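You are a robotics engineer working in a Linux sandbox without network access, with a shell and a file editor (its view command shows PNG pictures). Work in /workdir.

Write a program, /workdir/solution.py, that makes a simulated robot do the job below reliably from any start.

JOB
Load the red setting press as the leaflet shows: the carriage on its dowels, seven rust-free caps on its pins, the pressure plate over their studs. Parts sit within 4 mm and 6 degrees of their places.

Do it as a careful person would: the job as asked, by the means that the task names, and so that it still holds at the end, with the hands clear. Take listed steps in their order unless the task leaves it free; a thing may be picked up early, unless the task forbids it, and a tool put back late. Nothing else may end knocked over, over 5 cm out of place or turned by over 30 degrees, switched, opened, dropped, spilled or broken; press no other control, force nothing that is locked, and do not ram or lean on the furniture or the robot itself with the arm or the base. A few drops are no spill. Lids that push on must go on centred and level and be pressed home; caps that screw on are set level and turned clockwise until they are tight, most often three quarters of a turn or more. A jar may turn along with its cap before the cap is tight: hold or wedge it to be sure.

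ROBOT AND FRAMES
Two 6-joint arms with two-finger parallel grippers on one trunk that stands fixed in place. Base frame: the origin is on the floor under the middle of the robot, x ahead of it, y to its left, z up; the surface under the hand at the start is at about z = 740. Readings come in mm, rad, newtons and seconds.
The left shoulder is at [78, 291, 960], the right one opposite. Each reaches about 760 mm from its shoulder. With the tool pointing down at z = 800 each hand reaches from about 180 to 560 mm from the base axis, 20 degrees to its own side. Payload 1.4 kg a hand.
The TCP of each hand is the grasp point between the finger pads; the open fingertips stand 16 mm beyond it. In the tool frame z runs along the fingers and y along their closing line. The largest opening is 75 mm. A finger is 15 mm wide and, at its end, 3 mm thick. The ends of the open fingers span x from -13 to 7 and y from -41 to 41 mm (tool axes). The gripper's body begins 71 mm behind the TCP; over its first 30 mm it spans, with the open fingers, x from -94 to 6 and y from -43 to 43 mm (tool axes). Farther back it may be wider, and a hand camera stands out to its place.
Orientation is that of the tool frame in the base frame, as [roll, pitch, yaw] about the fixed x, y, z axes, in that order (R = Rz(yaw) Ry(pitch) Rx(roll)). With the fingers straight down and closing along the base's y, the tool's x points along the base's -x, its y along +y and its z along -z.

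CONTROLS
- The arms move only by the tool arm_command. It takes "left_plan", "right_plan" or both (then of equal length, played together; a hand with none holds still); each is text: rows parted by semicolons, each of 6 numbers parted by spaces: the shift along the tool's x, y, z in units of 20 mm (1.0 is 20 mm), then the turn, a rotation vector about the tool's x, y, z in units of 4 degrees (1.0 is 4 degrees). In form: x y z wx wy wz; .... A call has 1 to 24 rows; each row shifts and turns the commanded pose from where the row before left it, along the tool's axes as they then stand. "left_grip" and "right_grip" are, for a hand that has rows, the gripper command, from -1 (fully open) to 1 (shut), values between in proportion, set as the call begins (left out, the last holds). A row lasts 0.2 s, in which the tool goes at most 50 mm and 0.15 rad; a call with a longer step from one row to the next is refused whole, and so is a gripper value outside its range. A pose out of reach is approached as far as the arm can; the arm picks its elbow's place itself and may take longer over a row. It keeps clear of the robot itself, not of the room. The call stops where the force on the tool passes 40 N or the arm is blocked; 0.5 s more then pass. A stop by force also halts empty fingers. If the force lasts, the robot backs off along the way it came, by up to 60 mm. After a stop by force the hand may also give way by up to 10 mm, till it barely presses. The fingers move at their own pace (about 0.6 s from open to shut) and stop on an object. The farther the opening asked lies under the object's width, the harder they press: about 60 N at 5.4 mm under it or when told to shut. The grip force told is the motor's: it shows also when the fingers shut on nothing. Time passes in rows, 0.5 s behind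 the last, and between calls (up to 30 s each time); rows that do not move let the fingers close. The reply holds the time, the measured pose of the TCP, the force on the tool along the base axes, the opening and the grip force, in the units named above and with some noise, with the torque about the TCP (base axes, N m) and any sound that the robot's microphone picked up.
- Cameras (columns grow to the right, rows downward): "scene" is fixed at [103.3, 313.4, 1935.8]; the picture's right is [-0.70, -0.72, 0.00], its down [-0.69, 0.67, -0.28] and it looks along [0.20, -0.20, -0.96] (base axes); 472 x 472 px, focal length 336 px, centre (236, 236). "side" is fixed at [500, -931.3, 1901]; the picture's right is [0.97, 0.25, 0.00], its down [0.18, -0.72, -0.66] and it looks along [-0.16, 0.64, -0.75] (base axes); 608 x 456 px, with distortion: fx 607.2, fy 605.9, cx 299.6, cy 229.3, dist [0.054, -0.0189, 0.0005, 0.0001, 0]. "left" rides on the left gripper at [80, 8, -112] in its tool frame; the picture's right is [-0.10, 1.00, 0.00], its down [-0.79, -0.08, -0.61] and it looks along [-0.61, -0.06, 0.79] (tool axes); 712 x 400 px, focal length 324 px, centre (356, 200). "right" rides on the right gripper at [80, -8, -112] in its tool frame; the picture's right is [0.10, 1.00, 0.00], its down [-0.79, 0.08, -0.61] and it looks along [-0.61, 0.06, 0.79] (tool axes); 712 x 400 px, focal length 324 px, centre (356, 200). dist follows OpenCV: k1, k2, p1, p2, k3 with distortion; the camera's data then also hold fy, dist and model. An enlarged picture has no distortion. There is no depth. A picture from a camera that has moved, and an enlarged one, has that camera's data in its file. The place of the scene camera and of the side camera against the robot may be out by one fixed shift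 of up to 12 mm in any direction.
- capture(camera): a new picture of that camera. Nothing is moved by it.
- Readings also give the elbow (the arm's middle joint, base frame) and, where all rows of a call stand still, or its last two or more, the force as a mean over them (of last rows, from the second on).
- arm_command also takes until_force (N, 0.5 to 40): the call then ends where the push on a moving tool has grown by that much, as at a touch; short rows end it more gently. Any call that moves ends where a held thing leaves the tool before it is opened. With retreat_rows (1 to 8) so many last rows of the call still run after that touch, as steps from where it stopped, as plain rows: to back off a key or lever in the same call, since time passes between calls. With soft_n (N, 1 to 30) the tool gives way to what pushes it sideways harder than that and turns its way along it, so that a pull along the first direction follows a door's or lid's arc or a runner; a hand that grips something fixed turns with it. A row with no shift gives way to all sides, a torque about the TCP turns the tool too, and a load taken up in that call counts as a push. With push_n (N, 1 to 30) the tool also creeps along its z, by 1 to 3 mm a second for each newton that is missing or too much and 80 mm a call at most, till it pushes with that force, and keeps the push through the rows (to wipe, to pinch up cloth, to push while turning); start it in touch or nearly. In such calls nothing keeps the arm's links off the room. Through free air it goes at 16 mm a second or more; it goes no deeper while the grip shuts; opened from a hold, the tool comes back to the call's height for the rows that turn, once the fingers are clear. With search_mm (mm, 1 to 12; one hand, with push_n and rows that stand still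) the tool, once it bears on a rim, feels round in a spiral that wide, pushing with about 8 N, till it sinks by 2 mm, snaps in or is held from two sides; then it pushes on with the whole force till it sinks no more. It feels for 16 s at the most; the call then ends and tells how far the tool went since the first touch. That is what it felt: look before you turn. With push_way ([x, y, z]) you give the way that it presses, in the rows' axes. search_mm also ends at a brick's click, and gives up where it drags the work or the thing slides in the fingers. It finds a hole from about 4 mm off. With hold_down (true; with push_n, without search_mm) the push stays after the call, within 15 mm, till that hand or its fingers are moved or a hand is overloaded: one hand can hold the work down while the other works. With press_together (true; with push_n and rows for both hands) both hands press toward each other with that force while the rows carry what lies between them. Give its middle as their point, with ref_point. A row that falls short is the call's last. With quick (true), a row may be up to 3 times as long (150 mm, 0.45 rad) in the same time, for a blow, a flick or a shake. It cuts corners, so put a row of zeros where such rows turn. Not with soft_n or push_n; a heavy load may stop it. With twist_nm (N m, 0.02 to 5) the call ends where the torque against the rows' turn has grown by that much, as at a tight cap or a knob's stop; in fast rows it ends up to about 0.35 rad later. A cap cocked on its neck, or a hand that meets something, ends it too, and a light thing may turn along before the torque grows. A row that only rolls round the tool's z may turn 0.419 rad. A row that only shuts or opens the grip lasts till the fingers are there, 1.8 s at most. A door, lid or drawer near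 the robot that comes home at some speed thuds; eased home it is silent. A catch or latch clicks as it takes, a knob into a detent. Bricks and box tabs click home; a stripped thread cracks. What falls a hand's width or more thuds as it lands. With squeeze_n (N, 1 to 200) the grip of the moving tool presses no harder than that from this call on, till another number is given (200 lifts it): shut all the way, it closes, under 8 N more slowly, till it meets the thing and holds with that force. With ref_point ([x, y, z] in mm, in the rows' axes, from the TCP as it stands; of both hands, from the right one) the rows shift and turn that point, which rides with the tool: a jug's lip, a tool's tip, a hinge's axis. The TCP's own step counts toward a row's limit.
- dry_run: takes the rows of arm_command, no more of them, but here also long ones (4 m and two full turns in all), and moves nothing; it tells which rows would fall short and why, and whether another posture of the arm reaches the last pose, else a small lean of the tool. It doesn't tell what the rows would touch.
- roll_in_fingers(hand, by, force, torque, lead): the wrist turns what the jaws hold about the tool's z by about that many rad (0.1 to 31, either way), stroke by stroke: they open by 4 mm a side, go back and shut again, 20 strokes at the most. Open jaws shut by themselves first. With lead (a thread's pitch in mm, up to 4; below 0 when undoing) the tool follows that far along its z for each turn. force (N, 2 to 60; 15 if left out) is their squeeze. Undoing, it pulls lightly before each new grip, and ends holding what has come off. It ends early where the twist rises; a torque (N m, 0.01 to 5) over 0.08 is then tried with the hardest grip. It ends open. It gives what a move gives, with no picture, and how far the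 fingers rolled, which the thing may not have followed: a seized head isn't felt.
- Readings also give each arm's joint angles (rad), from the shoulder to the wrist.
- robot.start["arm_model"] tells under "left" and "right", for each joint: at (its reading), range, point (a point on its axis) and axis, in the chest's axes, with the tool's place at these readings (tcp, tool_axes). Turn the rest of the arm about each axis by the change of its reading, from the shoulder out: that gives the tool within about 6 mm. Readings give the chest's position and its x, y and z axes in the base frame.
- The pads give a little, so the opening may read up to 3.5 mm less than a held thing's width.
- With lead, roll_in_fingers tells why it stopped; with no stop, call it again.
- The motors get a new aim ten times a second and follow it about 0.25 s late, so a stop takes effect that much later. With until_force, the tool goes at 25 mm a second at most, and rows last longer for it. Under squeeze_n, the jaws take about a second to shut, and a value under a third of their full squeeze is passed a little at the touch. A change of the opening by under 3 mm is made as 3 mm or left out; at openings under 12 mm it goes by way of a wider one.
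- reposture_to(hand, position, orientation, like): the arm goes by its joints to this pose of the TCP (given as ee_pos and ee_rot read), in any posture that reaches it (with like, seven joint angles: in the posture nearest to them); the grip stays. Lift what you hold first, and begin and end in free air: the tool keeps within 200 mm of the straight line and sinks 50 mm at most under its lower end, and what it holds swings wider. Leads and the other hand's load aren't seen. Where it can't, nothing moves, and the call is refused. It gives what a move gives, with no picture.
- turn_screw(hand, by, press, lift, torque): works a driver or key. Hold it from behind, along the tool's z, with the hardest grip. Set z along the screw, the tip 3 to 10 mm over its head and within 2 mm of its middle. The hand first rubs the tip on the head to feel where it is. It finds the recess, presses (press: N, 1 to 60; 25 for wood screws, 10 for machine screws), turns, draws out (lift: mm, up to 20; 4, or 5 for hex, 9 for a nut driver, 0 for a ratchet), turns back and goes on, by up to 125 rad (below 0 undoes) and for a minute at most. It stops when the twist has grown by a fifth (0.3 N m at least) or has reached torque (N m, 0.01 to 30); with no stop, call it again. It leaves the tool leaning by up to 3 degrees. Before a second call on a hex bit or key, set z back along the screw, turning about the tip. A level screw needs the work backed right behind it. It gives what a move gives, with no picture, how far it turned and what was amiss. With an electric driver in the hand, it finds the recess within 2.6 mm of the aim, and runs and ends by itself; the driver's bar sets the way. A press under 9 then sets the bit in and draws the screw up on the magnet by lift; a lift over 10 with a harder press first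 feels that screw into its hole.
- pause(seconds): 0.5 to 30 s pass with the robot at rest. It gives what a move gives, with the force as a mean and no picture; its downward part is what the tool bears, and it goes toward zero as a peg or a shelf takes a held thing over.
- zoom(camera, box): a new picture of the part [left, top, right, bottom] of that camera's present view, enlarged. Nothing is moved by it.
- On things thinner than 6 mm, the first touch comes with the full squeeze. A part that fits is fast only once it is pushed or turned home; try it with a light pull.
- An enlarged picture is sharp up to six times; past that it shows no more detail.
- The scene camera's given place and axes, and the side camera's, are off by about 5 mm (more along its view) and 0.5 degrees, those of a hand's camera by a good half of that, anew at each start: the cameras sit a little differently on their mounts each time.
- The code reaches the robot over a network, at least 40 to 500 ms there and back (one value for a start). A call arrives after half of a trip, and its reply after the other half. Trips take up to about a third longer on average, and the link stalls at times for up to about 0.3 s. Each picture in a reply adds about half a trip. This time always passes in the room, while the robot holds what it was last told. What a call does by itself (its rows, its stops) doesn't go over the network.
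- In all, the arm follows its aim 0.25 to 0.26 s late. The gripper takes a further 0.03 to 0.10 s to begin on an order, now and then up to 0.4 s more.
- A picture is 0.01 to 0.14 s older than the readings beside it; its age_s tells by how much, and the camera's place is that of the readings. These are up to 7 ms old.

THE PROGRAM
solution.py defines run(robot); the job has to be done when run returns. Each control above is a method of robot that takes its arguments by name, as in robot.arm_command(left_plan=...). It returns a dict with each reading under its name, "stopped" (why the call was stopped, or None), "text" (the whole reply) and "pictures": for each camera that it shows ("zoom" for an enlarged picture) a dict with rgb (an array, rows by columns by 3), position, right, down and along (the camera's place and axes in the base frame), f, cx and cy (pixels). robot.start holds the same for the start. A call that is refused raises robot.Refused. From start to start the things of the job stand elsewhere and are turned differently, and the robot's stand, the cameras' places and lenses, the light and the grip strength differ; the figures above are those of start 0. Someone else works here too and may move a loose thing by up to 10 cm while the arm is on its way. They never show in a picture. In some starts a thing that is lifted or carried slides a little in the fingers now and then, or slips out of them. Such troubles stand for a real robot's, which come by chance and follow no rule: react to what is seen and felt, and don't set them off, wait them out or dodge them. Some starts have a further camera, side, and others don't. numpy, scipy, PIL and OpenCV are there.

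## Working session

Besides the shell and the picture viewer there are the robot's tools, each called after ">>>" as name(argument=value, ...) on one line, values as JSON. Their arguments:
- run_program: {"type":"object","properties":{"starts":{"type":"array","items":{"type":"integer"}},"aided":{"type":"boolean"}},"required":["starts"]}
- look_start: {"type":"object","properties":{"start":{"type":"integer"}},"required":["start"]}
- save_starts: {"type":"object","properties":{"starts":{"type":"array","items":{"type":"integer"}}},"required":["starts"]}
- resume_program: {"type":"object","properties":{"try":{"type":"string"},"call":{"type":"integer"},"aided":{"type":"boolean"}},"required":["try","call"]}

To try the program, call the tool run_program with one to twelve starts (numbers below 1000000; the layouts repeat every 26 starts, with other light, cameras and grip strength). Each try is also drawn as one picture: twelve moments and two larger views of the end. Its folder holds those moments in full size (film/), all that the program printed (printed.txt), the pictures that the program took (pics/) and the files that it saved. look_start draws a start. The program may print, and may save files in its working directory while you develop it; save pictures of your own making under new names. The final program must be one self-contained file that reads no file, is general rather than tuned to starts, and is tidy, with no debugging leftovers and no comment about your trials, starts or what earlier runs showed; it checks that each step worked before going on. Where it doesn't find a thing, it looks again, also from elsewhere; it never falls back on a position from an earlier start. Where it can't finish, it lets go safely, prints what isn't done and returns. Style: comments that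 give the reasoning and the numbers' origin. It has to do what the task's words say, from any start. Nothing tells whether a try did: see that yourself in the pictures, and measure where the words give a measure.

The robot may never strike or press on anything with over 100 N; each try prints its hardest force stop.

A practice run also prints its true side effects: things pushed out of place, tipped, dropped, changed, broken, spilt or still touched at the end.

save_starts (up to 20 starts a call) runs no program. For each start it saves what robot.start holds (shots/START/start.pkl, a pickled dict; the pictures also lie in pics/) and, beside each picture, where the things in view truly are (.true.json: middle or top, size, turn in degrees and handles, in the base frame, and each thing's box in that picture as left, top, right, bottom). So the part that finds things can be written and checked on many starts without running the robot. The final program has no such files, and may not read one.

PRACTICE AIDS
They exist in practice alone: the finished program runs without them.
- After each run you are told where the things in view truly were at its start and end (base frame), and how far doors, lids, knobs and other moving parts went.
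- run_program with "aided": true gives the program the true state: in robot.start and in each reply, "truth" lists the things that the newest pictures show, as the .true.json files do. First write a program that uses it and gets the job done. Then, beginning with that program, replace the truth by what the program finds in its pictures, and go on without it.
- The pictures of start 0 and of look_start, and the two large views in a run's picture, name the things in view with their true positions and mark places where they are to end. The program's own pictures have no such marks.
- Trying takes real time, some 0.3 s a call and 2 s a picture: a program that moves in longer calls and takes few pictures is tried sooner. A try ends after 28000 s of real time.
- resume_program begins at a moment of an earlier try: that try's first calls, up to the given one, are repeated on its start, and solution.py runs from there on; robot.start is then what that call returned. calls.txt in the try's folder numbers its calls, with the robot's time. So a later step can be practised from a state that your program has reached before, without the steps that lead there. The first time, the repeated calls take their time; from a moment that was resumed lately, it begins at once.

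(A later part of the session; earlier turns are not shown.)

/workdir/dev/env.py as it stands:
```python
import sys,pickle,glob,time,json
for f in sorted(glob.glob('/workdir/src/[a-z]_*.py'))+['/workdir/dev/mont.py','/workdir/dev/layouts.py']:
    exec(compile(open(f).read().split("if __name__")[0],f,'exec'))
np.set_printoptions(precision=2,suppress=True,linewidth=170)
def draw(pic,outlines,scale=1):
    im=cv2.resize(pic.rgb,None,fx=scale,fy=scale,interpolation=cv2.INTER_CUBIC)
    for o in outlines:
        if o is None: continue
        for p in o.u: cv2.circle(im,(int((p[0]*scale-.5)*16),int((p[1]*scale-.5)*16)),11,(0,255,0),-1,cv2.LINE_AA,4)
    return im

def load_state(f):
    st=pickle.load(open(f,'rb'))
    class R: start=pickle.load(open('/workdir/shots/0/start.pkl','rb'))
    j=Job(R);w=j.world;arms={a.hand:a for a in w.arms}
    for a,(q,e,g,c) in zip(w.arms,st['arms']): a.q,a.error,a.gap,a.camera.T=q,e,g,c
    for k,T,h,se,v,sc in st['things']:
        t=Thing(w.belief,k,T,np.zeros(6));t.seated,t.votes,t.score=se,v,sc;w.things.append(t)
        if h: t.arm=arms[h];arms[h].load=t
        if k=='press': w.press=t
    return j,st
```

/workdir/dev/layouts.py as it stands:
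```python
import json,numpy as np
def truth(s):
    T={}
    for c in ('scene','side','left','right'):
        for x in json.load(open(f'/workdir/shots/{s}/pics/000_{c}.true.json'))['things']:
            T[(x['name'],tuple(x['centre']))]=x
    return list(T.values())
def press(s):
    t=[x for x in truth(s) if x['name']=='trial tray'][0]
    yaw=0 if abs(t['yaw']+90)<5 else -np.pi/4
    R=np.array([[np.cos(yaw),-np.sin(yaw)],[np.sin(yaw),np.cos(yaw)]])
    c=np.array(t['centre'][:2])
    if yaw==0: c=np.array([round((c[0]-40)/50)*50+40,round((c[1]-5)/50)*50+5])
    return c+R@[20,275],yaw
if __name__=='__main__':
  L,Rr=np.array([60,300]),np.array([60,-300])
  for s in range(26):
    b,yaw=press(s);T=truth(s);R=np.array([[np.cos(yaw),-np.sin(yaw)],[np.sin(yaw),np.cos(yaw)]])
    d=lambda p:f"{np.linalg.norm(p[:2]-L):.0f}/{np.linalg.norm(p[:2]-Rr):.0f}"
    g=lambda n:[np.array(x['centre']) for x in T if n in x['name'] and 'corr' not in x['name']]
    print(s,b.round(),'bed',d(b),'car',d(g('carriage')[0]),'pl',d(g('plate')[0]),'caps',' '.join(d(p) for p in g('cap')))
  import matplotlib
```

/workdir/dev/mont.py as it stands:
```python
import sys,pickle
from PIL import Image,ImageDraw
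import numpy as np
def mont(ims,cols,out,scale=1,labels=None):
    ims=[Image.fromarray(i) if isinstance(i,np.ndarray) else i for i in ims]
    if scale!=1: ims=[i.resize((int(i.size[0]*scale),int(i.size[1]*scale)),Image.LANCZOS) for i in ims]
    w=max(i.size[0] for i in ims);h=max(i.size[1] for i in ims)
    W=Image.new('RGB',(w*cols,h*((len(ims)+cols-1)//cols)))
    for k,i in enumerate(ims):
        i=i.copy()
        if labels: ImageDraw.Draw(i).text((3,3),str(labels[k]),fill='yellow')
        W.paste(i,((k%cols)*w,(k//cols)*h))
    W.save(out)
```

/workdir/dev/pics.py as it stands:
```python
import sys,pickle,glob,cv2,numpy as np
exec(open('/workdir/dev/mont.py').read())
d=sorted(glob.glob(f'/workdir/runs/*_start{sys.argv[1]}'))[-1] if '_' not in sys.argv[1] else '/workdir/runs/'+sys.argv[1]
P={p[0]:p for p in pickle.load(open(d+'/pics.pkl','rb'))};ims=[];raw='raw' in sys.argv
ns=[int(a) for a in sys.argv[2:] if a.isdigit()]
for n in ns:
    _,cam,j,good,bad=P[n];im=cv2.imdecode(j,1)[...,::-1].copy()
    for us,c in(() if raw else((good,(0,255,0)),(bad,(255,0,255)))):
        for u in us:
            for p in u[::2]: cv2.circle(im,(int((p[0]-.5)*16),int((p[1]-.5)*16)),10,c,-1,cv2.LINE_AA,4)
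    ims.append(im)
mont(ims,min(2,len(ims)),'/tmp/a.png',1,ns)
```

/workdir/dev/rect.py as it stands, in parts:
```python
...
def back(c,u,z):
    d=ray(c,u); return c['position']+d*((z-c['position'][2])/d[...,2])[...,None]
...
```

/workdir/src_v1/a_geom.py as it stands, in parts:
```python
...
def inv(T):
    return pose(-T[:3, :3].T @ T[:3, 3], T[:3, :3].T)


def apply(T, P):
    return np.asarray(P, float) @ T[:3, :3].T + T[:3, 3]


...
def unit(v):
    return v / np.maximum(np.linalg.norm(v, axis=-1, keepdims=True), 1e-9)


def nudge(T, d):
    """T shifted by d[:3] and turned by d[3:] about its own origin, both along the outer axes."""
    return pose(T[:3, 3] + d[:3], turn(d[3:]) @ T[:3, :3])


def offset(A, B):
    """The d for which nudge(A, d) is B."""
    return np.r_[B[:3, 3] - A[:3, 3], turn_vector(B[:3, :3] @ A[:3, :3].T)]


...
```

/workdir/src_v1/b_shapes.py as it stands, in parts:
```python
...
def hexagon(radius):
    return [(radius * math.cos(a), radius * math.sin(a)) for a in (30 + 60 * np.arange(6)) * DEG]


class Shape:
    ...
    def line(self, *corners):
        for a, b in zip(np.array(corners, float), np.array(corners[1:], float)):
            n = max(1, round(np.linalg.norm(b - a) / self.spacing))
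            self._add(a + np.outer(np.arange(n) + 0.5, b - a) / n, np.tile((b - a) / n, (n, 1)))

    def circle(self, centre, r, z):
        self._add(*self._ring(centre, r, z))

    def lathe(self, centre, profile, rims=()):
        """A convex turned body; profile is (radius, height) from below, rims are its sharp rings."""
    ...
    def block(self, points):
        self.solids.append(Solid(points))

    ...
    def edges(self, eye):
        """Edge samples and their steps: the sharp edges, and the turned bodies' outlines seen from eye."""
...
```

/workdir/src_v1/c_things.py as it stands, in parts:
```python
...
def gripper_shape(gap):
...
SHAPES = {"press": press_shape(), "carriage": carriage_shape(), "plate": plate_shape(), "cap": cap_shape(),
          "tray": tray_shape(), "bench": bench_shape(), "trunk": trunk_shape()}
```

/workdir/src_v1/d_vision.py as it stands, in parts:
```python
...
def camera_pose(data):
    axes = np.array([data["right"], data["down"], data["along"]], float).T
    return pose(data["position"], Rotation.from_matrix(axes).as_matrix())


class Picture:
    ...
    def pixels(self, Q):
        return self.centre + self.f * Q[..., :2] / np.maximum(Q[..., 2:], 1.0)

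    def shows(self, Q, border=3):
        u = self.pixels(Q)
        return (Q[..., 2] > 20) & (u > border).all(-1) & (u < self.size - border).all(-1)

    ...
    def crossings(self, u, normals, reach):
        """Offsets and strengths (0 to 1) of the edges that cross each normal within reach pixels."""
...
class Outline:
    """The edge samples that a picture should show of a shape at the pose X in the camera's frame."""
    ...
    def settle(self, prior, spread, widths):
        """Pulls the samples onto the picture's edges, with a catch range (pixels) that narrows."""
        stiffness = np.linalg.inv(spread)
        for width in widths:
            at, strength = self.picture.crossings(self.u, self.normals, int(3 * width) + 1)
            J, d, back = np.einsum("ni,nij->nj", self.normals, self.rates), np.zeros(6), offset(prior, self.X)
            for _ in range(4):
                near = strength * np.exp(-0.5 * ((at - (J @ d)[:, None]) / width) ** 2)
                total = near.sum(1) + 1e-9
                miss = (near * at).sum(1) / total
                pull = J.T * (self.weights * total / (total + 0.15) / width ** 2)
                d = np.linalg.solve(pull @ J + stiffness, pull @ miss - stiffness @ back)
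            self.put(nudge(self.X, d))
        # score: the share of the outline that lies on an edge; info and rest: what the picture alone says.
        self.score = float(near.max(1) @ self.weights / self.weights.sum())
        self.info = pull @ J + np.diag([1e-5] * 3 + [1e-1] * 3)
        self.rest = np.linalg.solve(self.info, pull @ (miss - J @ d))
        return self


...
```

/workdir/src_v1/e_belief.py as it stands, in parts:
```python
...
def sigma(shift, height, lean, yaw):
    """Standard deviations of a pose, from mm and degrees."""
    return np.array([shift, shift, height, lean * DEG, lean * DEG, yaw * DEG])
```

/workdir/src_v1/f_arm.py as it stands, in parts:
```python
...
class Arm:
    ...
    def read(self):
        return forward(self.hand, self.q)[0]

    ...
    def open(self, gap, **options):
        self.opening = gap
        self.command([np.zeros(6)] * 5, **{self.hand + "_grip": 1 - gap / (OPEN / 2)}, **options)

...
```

```bash
cd /workdir && python3 - <<'EOF'
import pickle
P=pickle.load(open('runs/016_start134/pics.pkl','rb'))
import cv2
print([(p[1],cv2.imdecode(p[2],1).shape) for p in P[:14]])
EOF
sed -n '/^\[12[0-9]\]/,/^\[14[0-9]\]/p' runs/016_start134/log.txt | cut -c1-190 | head -24; echo; sed -n '/^\[5[0-9]\]/,/^\[8[0-9]\]/p' runs/016_start140/log.txt | cut -c1-190 | tail -14; echo; tail -32 runs/016_start135/log.txt | grep '^\[' | cut -c1-190; ls runs/016_start146/pics
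```

```text
[('fixed', (472, 472, 3)), ('fixed', (472, 472, 3)), ('fixed', (472, 472, 3)), ('fixed', (472, 472, 3)), ('fixed', (472, 472, 3)), ('fixed', (472, 472, 3)), ('fixed', (472, 472, 3)), ('fixed', (472, 472, 3)), ('fixed', (472, 472, 3)), ('fixed', (472, 472, 3)), ('fixed', (472, 472, 3)), ('fixed', (472, 472, 3)), ('fixed', (472, 472, 3)), ('fixed', (472, 472, 3))]
[120]   pic44 left press12:0.82/0.3/3 carri24:0.88/0.5/1 tray13:0.95/0.5/0 brigh16:0.74/0.8/4 olive17:0.89/1.0/2 rusty21:0.89/0.5/0 brigh22:0.90/1.0/0 | no:  
[120] inspected olive17 True [-167.4 -152.2   -0. ] yaw 0.4 lean 0.0 TRUE olive  [289.0, 129.0, 779.0] y-91.0 t0
[120] plan olive17 [-167.4 -152.2   -0. ] yaw 0.4 lean 0.0 cost 0.4 left tilt 25 head -120 direct
[120] take olive17
[121]     left rows 5 {'left_grip': 0.2533333333333333} F [-0.6  1.2  0.5] gap 27.8 
[124]   pic45 left tray13:0.94/0.3/1 brigh16:0.77/0.5/2 olive17:0.89/0.9/3 rusty21:0.83/0.5/3 brigh22:0.89/0.8/0 brigh23:0.89/0.9/0 | no: pre:0.89/0.0/1 
[126]   pic46 left tray13:0.92/0.3/1 brigh16:0.82/0.7/2 olive17:0.85/0.8/3 rusty21:0.80/0.2/0 brigh22:0.90/0.8/0 brigh23:0.83/0.8/0 | no: pre:0.92/0.0/0 
[127]     left rows 5 {'left_grip': 1.0} F [ 0.1  0.3 -0.1] gap 14.1 
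[128]     left rows 9 {} F [-0.6  0.1 -1.3] gap 0.0 stopped in row 5 (left hand): the held thing left the tool; the commanded pose is now the measured one
[128]     go left [-1.4 -0.5 35.6] [-0.  -0.  -0.1] F [-0.6  0.1 -1.3]
[128] TROUBLE the hand was stopped (stopped in row 5 (left hand): the held thing left the tool; the commanded pose is now the measured one)
[130]     left rows 5 {'left_grip': 0.2533333333333333} F [-0.5  0.1 -0.1] gap 28.0 
[132]   pic47 left press12:0.82/0.3/2 carri24:0.87/0.4/1 tray13:0.95/0.3/0 brigh16:0.73/0.9/1 rusty21:0.87/0.5/0 brigh22:0.85/1.0/0 | no:  
[132]   found olive25 0.87 [-167.4 -151.9    0.2] yaw 0.4 lean 0.0
[132] plan olive18 [ 206.3 -218.1   -0.4] yaw 0.4 lean 0.0 cost 2.6 left tilt 50 head 0 direct
[132] plan olive19 [ 177.5 -338.2   -0.2] yaw 0.4 lean 0.0 cost 2.6 left tilt 55 head -30 direct
[132] plan olive25 [-167.4 -151.9    0.2] yaw 0.4 lean 0.0 cost 0.4 left tilt 25 head -120 direct
[134]   pic48 left press12:0.82/0.3/1 carri24:0.88/0.5/1 tray13:0.95/0.5/0 brigh16:0.75/0.8/3 rusty21:0.88/0.5/0 brigh22:0.90/1.0/0 olive25:0.89/1.0/1 | no:  
[134] inspected olive25 True [-167.4 -151.9    0.3] yaw 0.4 lean 0.0 TRUE olive  [289.0, 129.0, 779.0] y-91.0 t0
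[134] plan olive25 [-167.4 -151.9    0.3] yaw 0.4 lean 0.0 cost 0.4 left tilt 25 head -120 direct
[134] take olive25
[135]     left rows 5 {'left_grip': 0.2533333333333333} F [ 1.   0.2 -0.2] gap 28.0 
[137]   pic49 left tray13:0.94/0.3/1 brigh16:0.75/0.5/2 rusty21:0.84/0.5/3 brigh22:0.88/0.8/1 brigh23:0.88/0.9/0 olive25:0.89/0.9/2 | no: pre:0.90/0.0/1 
[140]   pic50 left tray13:0.91/0.3/2 brigh16:0.79/0.7/2 rusty21:0.80/0.2/2 brigh22:0.89/0.8/1 brigh23:0.83/0.8/0 olive25:0.85/0.8/3 | no: pre:0.91/0.0/1 

[64] take blue18
[65]     left rows 5 {'left_grip': 0.2533333333333333} F [ 0.3 -0.2 -0.3] gap 27.9 
[68]   pic26 left carri14:0.88/0.6/1 tray13:0.85/0.2/1 olive20:0.92/0.3/0 olive23:0.96/0.5/0 | no: pre:0.72/0.1/0 
[68] TROUBLE the cap is not where it was
[72]   pic27 left tray13:0.90/0.4/3 blue18:0.92/1.0/1 rusty19:0.84/0.6/1 brigh21:0.86/0.8/0 olive22:0.97/0.4/1 olive23:0.92/1.0/0 | no: pre:0.94/0.1/5 
[72] plan blue18 [-171.2 -163.6   -0.1] yaw -0.7 lean 0.0 cost 1.1 left tilt 0 head -10 direct
[74]   pic28 left press12:0.88/0.3/4 carri14:0.90/0.3/3 tray13:0.86/0.2/0 blue18:0.89/1.0/1 olive20:0.95/0.2/0 | no:  
[74] inspected blue18 True [-171.3 -163.6   -0. ] yaw -0.7 lean 0.0 TRUE blue d [235.0, 68.0, 779.0] y-113.0 t0
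[74] plan blue18 [-171.3 -163.6   -0. ] yaw -0.7 lean 0.0 cost 1.1 left tilt 0 head -10 direct
[74] take blue18
[75]     left rows 5 {'left_grip': 0.2533333333333333} F [-0.4  0.   0.3] gap 27.9 
[78]   pic29 left carri14:0.88/0.5/1 tray13:0.86/0.2/1 olive20:0.94/0.3/0 olive23:0.98/0.5/0 | no: pre:0.83/0.0/13 
[78] TROUBLE the cap is not where it was
[81]   pic30 left tray13:0.91/0.3/3 blue18:0.90/1.0/0 rusty19:0.83/0.6/4 olive23:0.92/1.0/0 | no: pre:0.93/0.1/4 

000_left.json
000_left.png
000_right.json
000_right.png
000_scene.json
000_scene.png
000_side.json
000_side.png
007_scene.json
007_scene.png
008_zoom.json
008_zoom.png
009_zoom.json
009_zoom.png
010_zoom.json
010_zoom.png
```

```bash
cd /workdir && python3 dev/pics.py 140 26 28 && cp /tmp/a.png /tmp/b.png && tail -60 runs/016_start135/log.txt | grep '^\[' | tail -8| cut -c1-190; python3 - <<'EOF'
import cv2,numpy as np
d='/workdir/runs/016_start146/pics/'
ims=[cv2.imread(d+f) for f in ('007_scene.png','008_zoom.png','009_zoom.png')]
b=cv2.imread('/tmp/b.png');top=np.hstack(ims);w=max(b.shape[1],top.shape[1])
pad=lambda i:np.pad(i,((0,0),(0,w-i.shape[1]),(0,0)))
cv2.imwrite('/tmp/a.png',np.vstack([pad(top),pad(b)]))
EOF
```

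```text
[391]   pic125 left press12:0.95/0.1/2 plate15:0.63/0.7/7 | no:  
[394]   pic126 left press12:0.96/0.1/0 plate15:0.61/0.9/2 | no:  
[395]     left rows 5 {'left_grip': 1.0} F [-1.  -0.9  0. ] gap 29.4 
[398]   pic127 left  | no: pla:0.51/0.8/0 pre:0.93/0.1/5 
[399]   pic128 left  | no: pla:0.51/0.8/0 pre:0.93/0.1/5 
[399] TROUBLE the plate does not show in the fingers
[400] TROUBLE still held
[400] Traceback (most recent call last):
```

View /tmp/a.png

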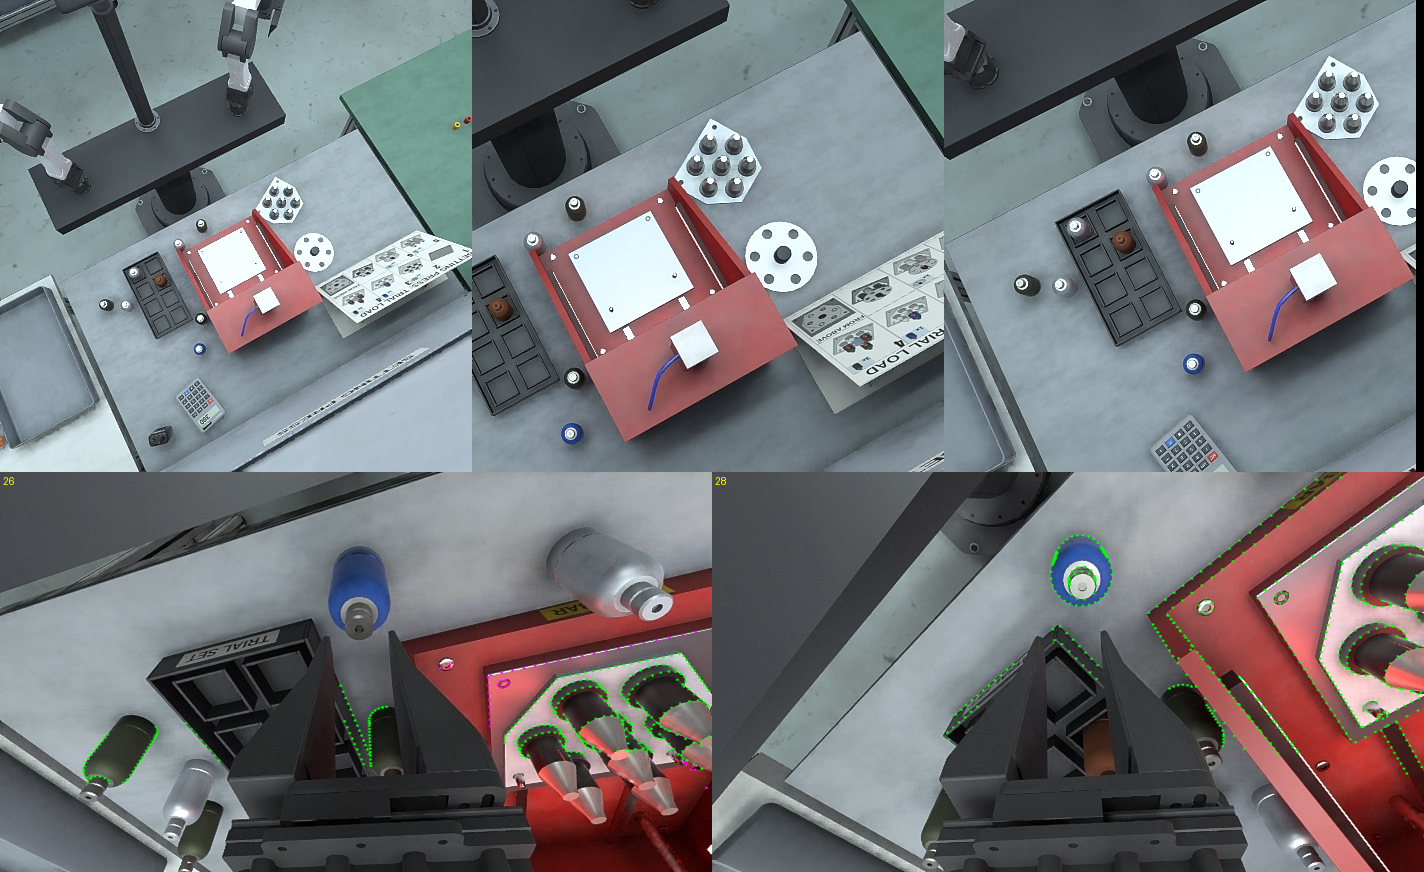

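```bash
cd /workdir && cat >> dev/env.py <<'EOF'

class Cam:
    def __init__(s,C): s.C=C;s.arm=None
    def world(s): return s.C
def run_dir(s): return sorted(glob.glob(f'/workdir/runs/*_start{s}'))[-1] if '_' not in str(s) else '/workdir/runs/'+s
def load_run(s):
    d=run_dir(s);return {p[0]:p for p in pickle.load(open(d+'/pics.pkl','rb'))},{b[0]:b for b in pickle.load(open(d+'/ba.pkl','rb'))}
def get_pic(P,B,n):
    return Picture(dict(rgb=cv2.imdecode(P[n][2],1)[...,::-1],f=B[n][1],cx=B[n][2][0],cy=B[n][2][1]),Cam(B[n][3]))
EOF
cat > /tmp/t.py <<'EOF'
exec(open('/workdir/dev/env.py').read())
P,B=load_run(140);ims=[]
for n in (26,28,27,3):
    pic=get_pic(P,B,n);im=(255*(pic.rgb/255)**.6).astype(np.uint8).copy();print(n,B[n][3][:3,3])
    for x,z,c in ((180,895,(255,0,0)),(160,895,(0,255,0)),(160,853,(0,255,255)),(140,895,(255,255,0))):
        Q=apply(inv(B[n][3]),[(x,y,z) for y in np.arange(-420,421,4 if n>20 else 20)])
        for u in pic.pixels(Q)[pic.shows(Q)]: cv2.circle(im,tuple(int(v) for v in u),1,c,-1)
    ims.append(im[:400])
mont(ims,2,'/tmp/a.png',1)
EOF
python3 /tmp/t.py
```

```text
26 [131.76  91.55 966.6 ]
28 [182.32  92.52 990.87]
27 [290.46 221.47 955.6 ]
3 [ -71.9   134.12 1959.01]
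```

View /tmp/a.png

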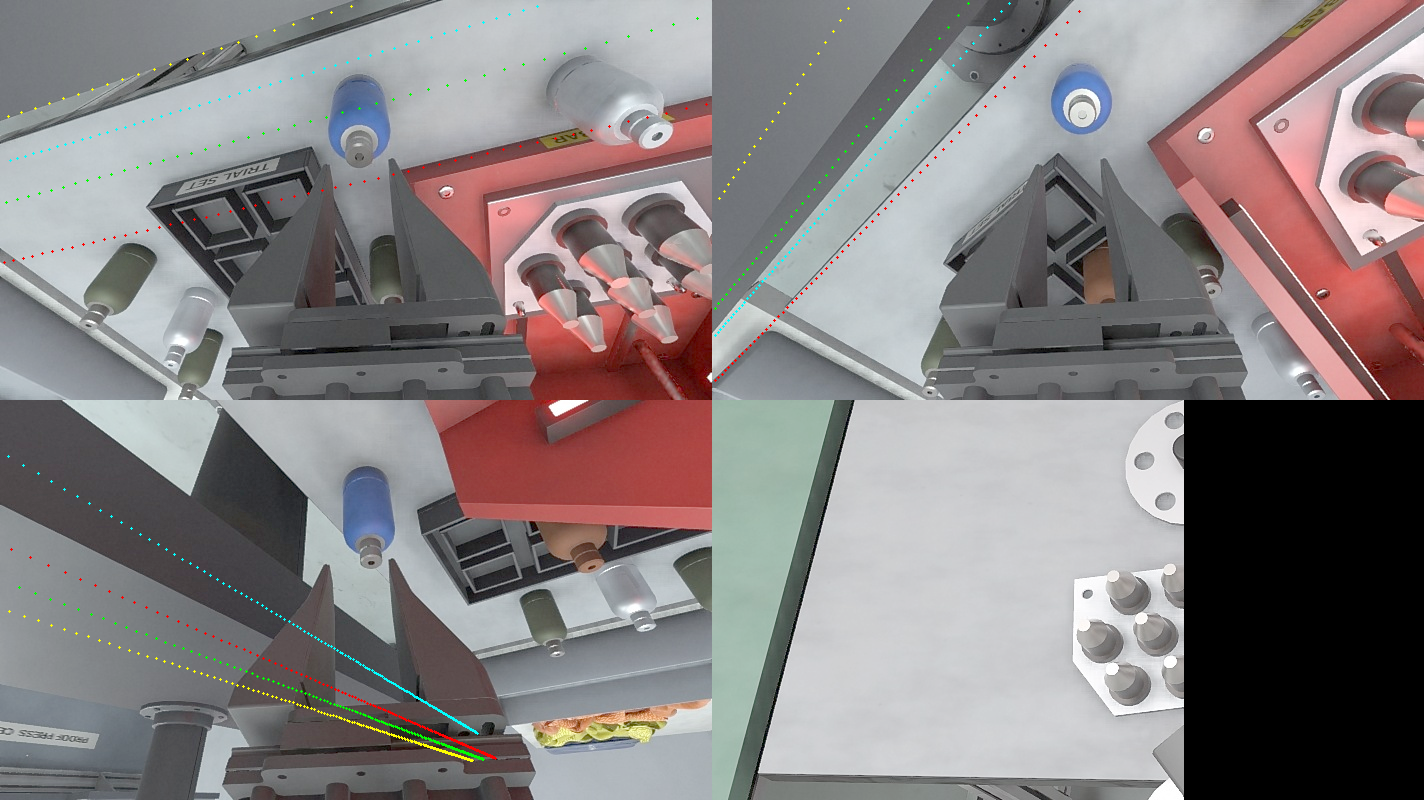

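```bash
cd /workdir && cat > /tmp/t.py <<'EOF'
exec(open('/workdir/dev/env.py').read())
P,B=load_run(140)
def ray(n,u): C=B[n][3];return C[:3,3][[0,2]],unit((C[:3,:3]@np.r_[(np.array(u)-B[n][2])/B[n][1],1])[[0,2]])
def meet(L):
    A=[];b=[]
    for n,u in L: o,d=ray(n,u);nn=np.array([-d[1],d[0]]);A.append(nn);b.append(nn@o)
    x=np.linalg.lstsq(np.array(A),np.array(b),rcond=None)[0];return x,np.array(A)@x-b
print(meet([(26,(0,116)),(26,(330,0)),(28,(0,250)),(28,(193,0)),(27,(0,110)),(27,(235,235))]))
print(meet([(28,(10,310)),(28,(262,0)),(27,(55,0)),(27,(290,180))]))
# overlay on several start pictures
ims=[]
for s in (0,3,7,10):
    st=pickle.load(open(f'/workdir/shots/{s}/start.pkl','rb'));d=st['pictures']['scene'];C=camera_pose(d);pic=Picture(d,Cam(C));im=(255*(pic.rgb/255)**.6).astype(np.uint8).copy()
    print(s,C[:3,3])
    for z,c in ((876,(255,0,0)),(826,(0,255,0))):
        sh=Shape(15);sh.line((-100,-420,z),(140,-420,z),(140,420,z),(-100,420,z),(-100,-420,z));Q=apply(inv(C),sh.points)
        for u in pic.pixels(Q)[pic.shows(Q)]: cv2.circle(im,tuple(int(v) for v in u),1,c,-1)
    ims.append(im)
mont(ims,4,'/tmp/a.png',1)
EOF
python3 /tmp/t.py
```

```text
(array([139.75, 864.84]), array([-2.74, -0.79,  3.58,  1.64, -3.86,  1.3 ]))
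(array([140.38, 798.92]), array([-1.85,  1.94, -1.39,  1.3 ]))
0 [ 103.3  313.4 1935.8]
3 [ -24.5  -13.1 2260.4]
7 [ 361.6 -150.6 1996.6]
10 [ 521.5  124.6 1954.8]
```

View /tmp/a.png

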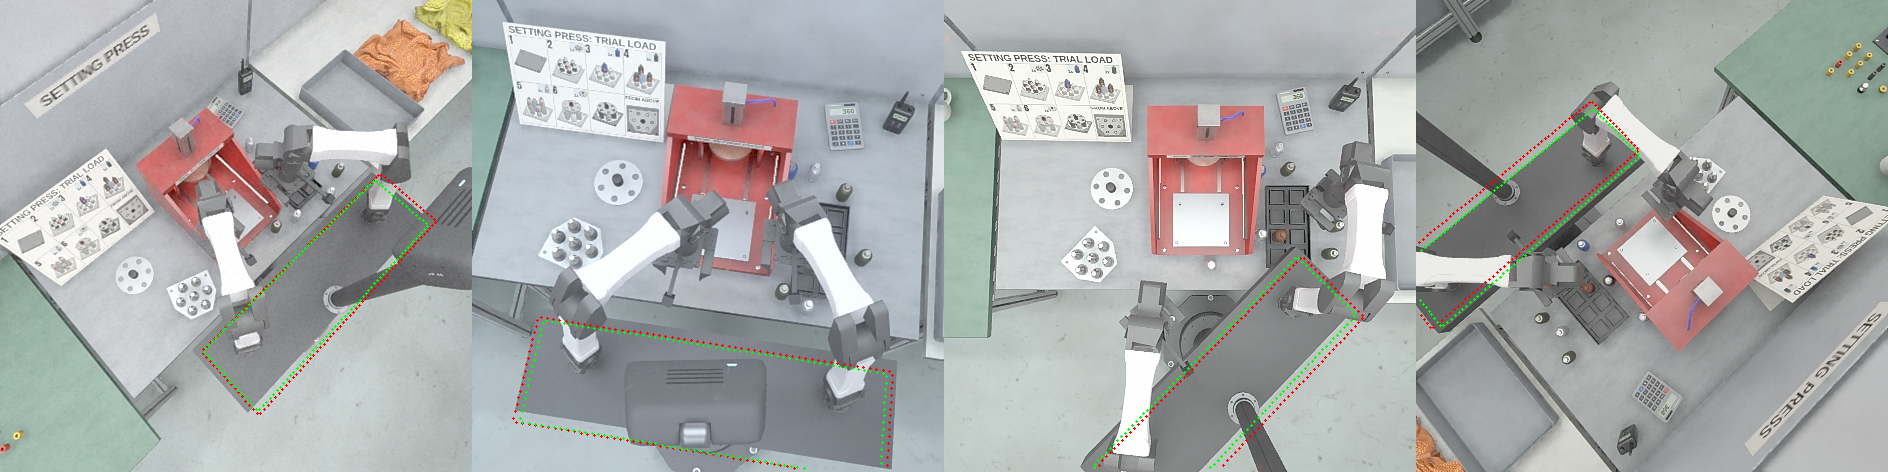

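```bash
cd /workdir && cat > /tmp/t.py <<'EOF'
exec(open('/workdir/dev/env.py').read())
ims=[]
def crop(pic,u,S=470):
    c=(u.min(0)+u.max(0))/2;h=np.ptp(u,axis=0).max()/2+8;s=S/(2*h)
    M=np.array([[s,0,S/2-s*(c[0]-.5)-.5],[0,s,S/2-s*(c[1]-.5)-.5]]);im=cv2.warpAffine(pic.rgb,M,(S,S),flags=cv2.INTER_CUBIC)
    im=(255*(im/255)**.7).astype(np.uint8)
    for p in ((u-c)*s+S/2-.5)[::2]: cv2.circle(im,(int(p[0]*16),int(p[1]*16)),14,(255,0,0),-1,cv2.LINE_AA,4)
    return im
C=[]
for s in (132,134,138,139):
    P,B=load_run(s)
    for n,b in B.items():
        for k,(kind,col,held,seated,X,sc) in enumerate(b[4]):
            if kind=='cap' and not seated:
                C.append((np.linalg.norm(X[:3,3]),math.degrees(math.acos(-unit(X[:3,3]+40*X[:3,2])@X[:3,2])),s,n,k,col,held))
sel=sorted([c for c in C if c[1]>60 and not c[6]])[:12:3]+sorted([c for c in C if c[6] and c[1]>45])[:40:20]+sorted([c for c in C if c[6] and c[1]<20])[:40:20]
for c in sel:
    P,B=load_run(c[2]);print(c);ims.append(crop(get_pic(P,B,c[3]),P[c[3]][3][c[4]]))
mont(ims,4,'/tmp/a.png',1)
EOF
python3 /tmp/t.py
```

```text
(np.float64(161.50291816985452), 76.7874006629091, 134, 78, 1, 'olive', False)
(np.float64(165.18359614846167), 69.6907461942423, 134, 73, 2, 'olive', False)
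(np.float64(170.69230190642767), 68.46112253546481, 134, 77, 1, 'olive', False)
(np.float64(172.3387889709117), 71.05936276840362, 132, 35, 2, 'blue', False)
(np.float64(162.89279252831747), 73.8897625050779, 134, 79, 0, 'olive', True)
(np.float64(169.99471655060654), 68.36257152223301, 132, 68, 0, 'olive', True)
```

View /tmp/a.png

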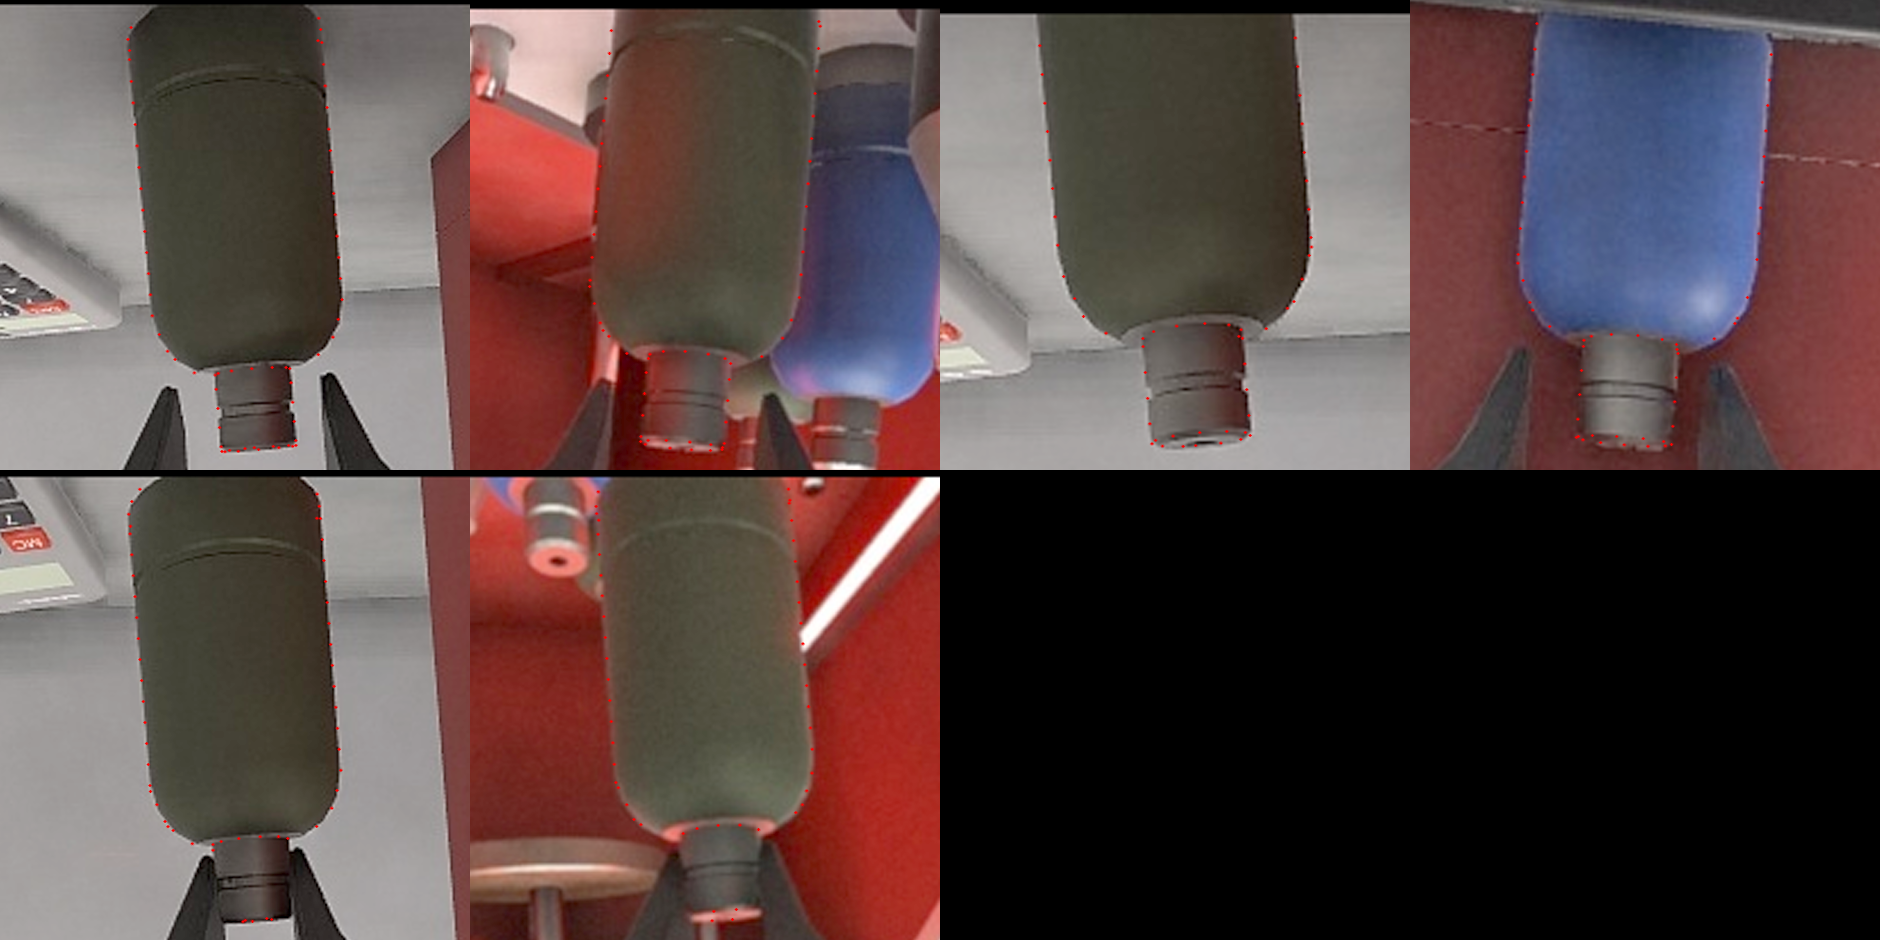

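```bash
cd /workdir && cat >> dev/env.py <<'EOF'
def crop(pic,u,S=470,step=2):
    c=(u.min(0)+u.max(0))/2;h=np.ptp(u,axis=0).max()/2+8;s=S/(2*h)
    M=np.array([[s,0,S/2-s*(c[0]-.5)-.5],[0,s,S/2-s*(c[1]-.5)-.5]]);im=cv2.warpAffine(pic.rgb,M,(S,S),flags=cv2.INTER_CUBIC)
    im=(255*(im/255)**.7).astype(np.uint8)
    for p in ((u-c)*s+S/2-.5)[::step]: cv2.circle(im,(int(p[0]*16),int(p[1]*16)),16,(255,0,0),-1,cv2.LINE_AA,4)
    return im
EOF
cat > /tmp/t.py <<'EOF'
exec(open('/workdir/dev/env.py').read())
ims=[]
P,B=load_run(135);ims.append(crop(get_pic(P,B,127),P[127][4][0],620,1))
P,B=load_run(132)
n=[n for n,b in B.items() if b[4] and b[4][0][0]=='plate' and b[4][0][2]];print(n,[B[k][4][0][5] for k in n])
ims.append(crop(get_pic(P,B,n[0]),P[n[0]][3][0],620,1))
n=[n for n,b in B.items() if b[4] and b[4][0][0]=='carriage' and b[4][0][2]];print(n,[B[k][4][0][5] for k in n])
ims.append(crop(get_pic(P,B,n[-1]),P[n[-1]][3][0],620,1))
mont(ims,3,'/tmp/a.png',1)
print([ {k:x[k] for k in x if k not in('box','centre')} for x in truth(0) if x['name'].split()[-1] in('carriage','plate') or 'blue' in x['name']][:3])
EOF
python3 /tmp/t.py
```

```text
[110, 111, 112, 113] [0.6329746584560502, 0.7320012971176337, 0.7112435209297564, 0.7502954895350477]
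[25, 26, 27, 28] [0.7288798272104876, 0.7222560268764829, 0.7064470372984586, 0.7312314999205087]
[{'name': 'setting carriage', 'size': [156.0, 136.0, 59.0], 'yaw': -109.0, 'tilt': 0, 'foot_top_z': [740.0, 799.0]}, {'name': 'blue datum cap', 'size': [37.0, 36.0, 78.0], 'yaw': -175.0, 'tilt': 0, 'foot_top_z': [740.0, 818.0]}, {'name': 'pressure plate', 'size': [136.0, 136.0, 36.0], 'yaw': 63.0, 'tilt': 0, 'foot_top_z': [740.0, 776.0]}]
```

View /tmp/a.png

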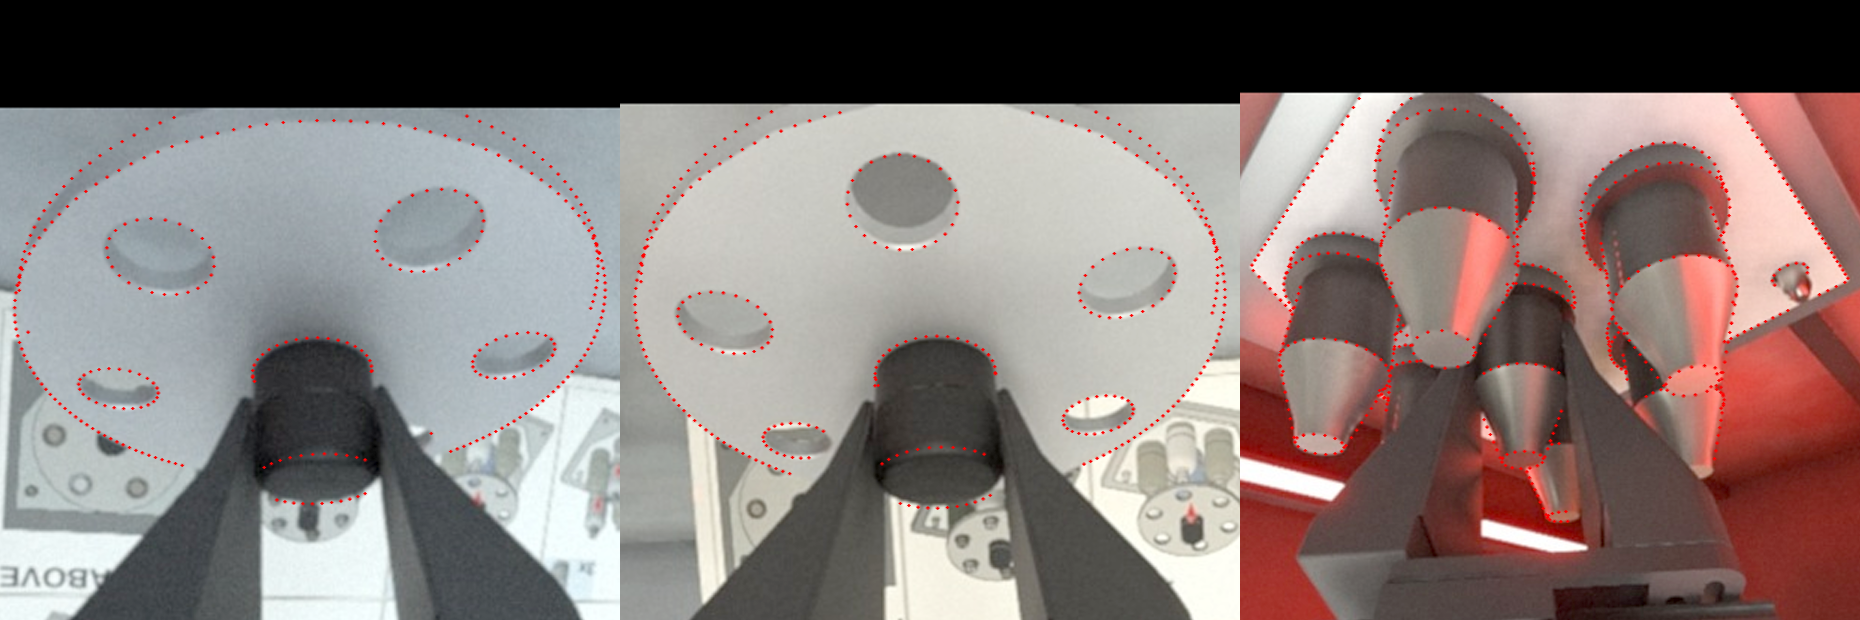

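```bash
cd /workdir && cat > dev/t_ba.py <<'EOF'
exec(open('/workdir/dev/env.py').read())
def cap_f(p):
    s=Shape(2.0)
    s.lathe((0,0),[(p['rb'],p['z0']),(p['rb'],p['zb'])],[0])
    s.lathe((0,0),[(p['r'],p['zb']),(p['r'],p['z1']),(p['r2'],p['z2']),(p['r3'],p['z3'])],[])
    s.lathe((0,0),[(p['rs'],p['zs']),(p['rs'],p['zt'])],[0,1])
    return s
cap_p=dict(rb=(18.5,.5),z0=(0,.02),zb=(13,.01),r=(18.2,.5),z1=(52,.01),r2=(15.7,1),z2=(58.6,.01),r3=(10.4,1),z3=(63,.01),rs=(7.3,.5),zs=(63,2),zt=(77.6,1))
def car_f(p):
    s=Shape(2.5)
    rim=[(p['xr'],-p['y']),(p['xr'],p['y']),(p['xc'],p['y']),(p['xf'],p['yf']),(p['xf'],-p['yf']),(p['xc'],-p['y'])]
    s.line(*[(*c,p['t']) for c in rim+rim[:1]]);s.block([(*c,z) for c in rim for z in (0,p['t'])])
    for k in (-1,1): s.circle((p['hx'],p['hy']*k),p['hr'],p['t'])
    for c in [(0,0)]+hexagon(p['R']):
        s.lathe(c,[(p['rc'],p['t']),(p['rc'],p['zc'])],[0,1])
        s.lathe(c,[(p['rp'],p['zc']),(p['rp'],p['zp']),(p['rt'],p['zt'])],[1,2])
    return s
car_p=dict(xr=(68,1),y=(78,.1),xc=(-12,1),xf=(-68,1),yf=(40,1),t=(5,1),hx=(52,1),hy=(66,1),hr=(5,1),R=(50,.1),rc=(18,1),zc=(12.8,1),rp=(13.7,1),zp=(37.5,1),rt=(5.5,1),zt=(59,.05))
def pl_f(p):
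    s=Shape(2.5)
    s.lathe((0,0),[(p['R'],0),(p['R'],p['t'])],[1])
    for c in hexagon(p['H']): s.circle(c,p['h'],p['t'])
    s.lathe((0,0),[(p['rn'],p['zn']),(p['rn'],18)],[0])
    s.lathe((0,0),[(p['rk'],18),(p['rk'],p['zk']),(p['rt'],36)],[])
    return s
pl_p=dict(R=(68,.1),t=(6.5,1),H=(50,.3),h=(9.8,1),rn=(14.5,1),zn=(6.5,2),rk=(15,1),zk=(34,1),rt=(13,1))
kind=sys.argv[1];f,par={'cap':(cap_f,cap_p),'carriage':(car_f,car_p),'plate':(pl_f,pl_p)}[kind]
names=list(par);th0=np.array([par[n][0] for n in names],float);sg=np.array([par[n][1] for n in names]);th=th0.copy()
obs=[]
for s in sys.argv[2:]:
    P,B=load_run(s)
    for n,b in B.items():
        if P[n][1]=='fixed': continue
        for k,col,held,seated,X,sc in b[4]:
            if k==kind and sc>.6 and np.linalg.norm(X[:3,3])<290 and not(kind=='cap' and (held or seated)):
                view=inv(b[3]);W=b[3]@X
                me=min(range(len(b[6])),key=lambda i:np.linalg.norm(b[6][i][1][:3,3]-W[:3,3])+1e3*(b[6][i][0]!=k))
                bl=[(SHAPES[kk],view@T,1.5) for i,(kk,T) in enumerate(b[6]) if i!=me]+[(gripper_shape(round(g)),view@T,2.5) for h,T,g in b[5]]
                pic=get_pic(P,B,n);pic.slopes=None;pic.image=pic.image.astype(np.float16);pic.rgb=None
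                obs.append([pic,X,view@b[6][me][1],bl,held])
obs=obs[::1+len(obs)//330];print(len(obs))
for it in range(6):
    sh=f(dict(zip(names,th)));shs=[f(dict(zip(names,th+1e-3*e))) for e in np.eye(len(th))];A=np.diag(1/sg**2);g=(th0-th)/sg**2;back=[];sc=[];D=[]
    for o in obs:
        pic,X,prior,bl,held=o;im=pic.image;pic.image=im.astype(np.float32)
        ol=Outline(pic,sh,X,bl)
        if len(ol.u)<15: pic.image=im;continue
        eye=inv(X)[:3,3];p0=sh.edges(eye)[0];idx=np.array([np.abs(p0-q).sum(1).argmin() for q in ol.points]);ps=[s.edges(eye)[0] for s in shs]
        at,st=pic.crossings(ol.u,ol.normals,4);pic.image=im
        if any(len(q)!=len(p0) for q in ps): continue
        Jp=np.einsum('ni,nij->nj',ol.normals,ol.rates);Jt=np.array([(((q-p0)[idx]/1e-3)@X[:3,:3].T*Jp[:,:3]).sum(1) for q in ps]).T
        near=st*np.exp(-.5*(at/.9)**2);tot=near.sum(1)+1e-9;miss=(near*at).sum(1)/tot;w=ol.weights*tot/(tot+.15)/.5**2
        R=np.kron(np.eye(2),pic.camera.world()[:3,:3]);K=R.T@np.diag(1/(sigma(9,9,9,9) if held else sigma(5,.7,.2,3))**2)@R
        Hp=Jp.T*w@Jp+K;gp=Jp.T*w@miss-K@offset(prior,X);C=Jt.T*w@Jp;Hi=np.linalg.inv(Hp)
        A+=Jt.T*w@Jt-C@Hi@C.T;g+=Jt.T*w@miss-C@Hi@gp;back.append((o,Hi,gp,C));sc.append(near.max(1)@ol.weights/ol.weights.sum())
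    d=np.linalg.solve(A,g);th+=d
    for o,Hi,gp,C in back: o[1]=nudge(o[1],Hi@(gp-C.T@d))
    if it in(0,5): print(len(back),f'score {np.mean(sc):.3f}',' '.join(f'{n}={v:.2f}' for n,v in zip(names,th)),flush=True)
EOF
R="132 134 135 138 139 140"; (python3 dev/t_ba.py cap $R & python3 dev/t_ba.py plate $R; wait; python3 dev/t_ba.py carriage $R) 2>&1 | tail -12
```

```text
44
44 score 0.797 R=68.02 t=6.49 H=50.13 h=9.71 rn=14.82 zn=6.93 rk=14.79 zk=34.36 rt=13.93
42 score 0.826 R=67.99 t=6.48 H=50.26 h=9.58 rn=14.84 zn=7.07 rk=14.80 zk=33.49 rt=14.42
226
225 score 0.729 rb=18.48 z0=0.06 zb=13.00 r=18.45 z1=52.00 r2=15.80 z2=58.58 r3=10.40 z3=63.00 rs=7.44 zs=62.79 zt=77.69
224 score 0.778 rb=18.48 z0=0.02 zb=13.00 r=18.48 z1=52.01 r2=15.71 z2=58.58 r3=10.09 z3=63.00 rs=7.47 zs=62.63 zt=77.61
220
220 score 0.774 xr=68.19 y=78.21 xc=-12.11 xf=-68.18 yf=40.10 t=5.02 hx=51.89 hy=66.06 hr=5.04 R=50.04 rc=17.82 zc=12.92 rp=13.68 zp=37.69 rt=5.45 zt=58.99
220 score 0.805 xr=68.25 y=78.23 xc=-12.07 xf=-68.15 yf=40.10 t=5.02 hx=51.83 hy=66.09 hr=5.02 R=50.05 rc=17.76 zc=12.95 rp=13.66 zp=37.73 rt=5.42 zt=58.99
```

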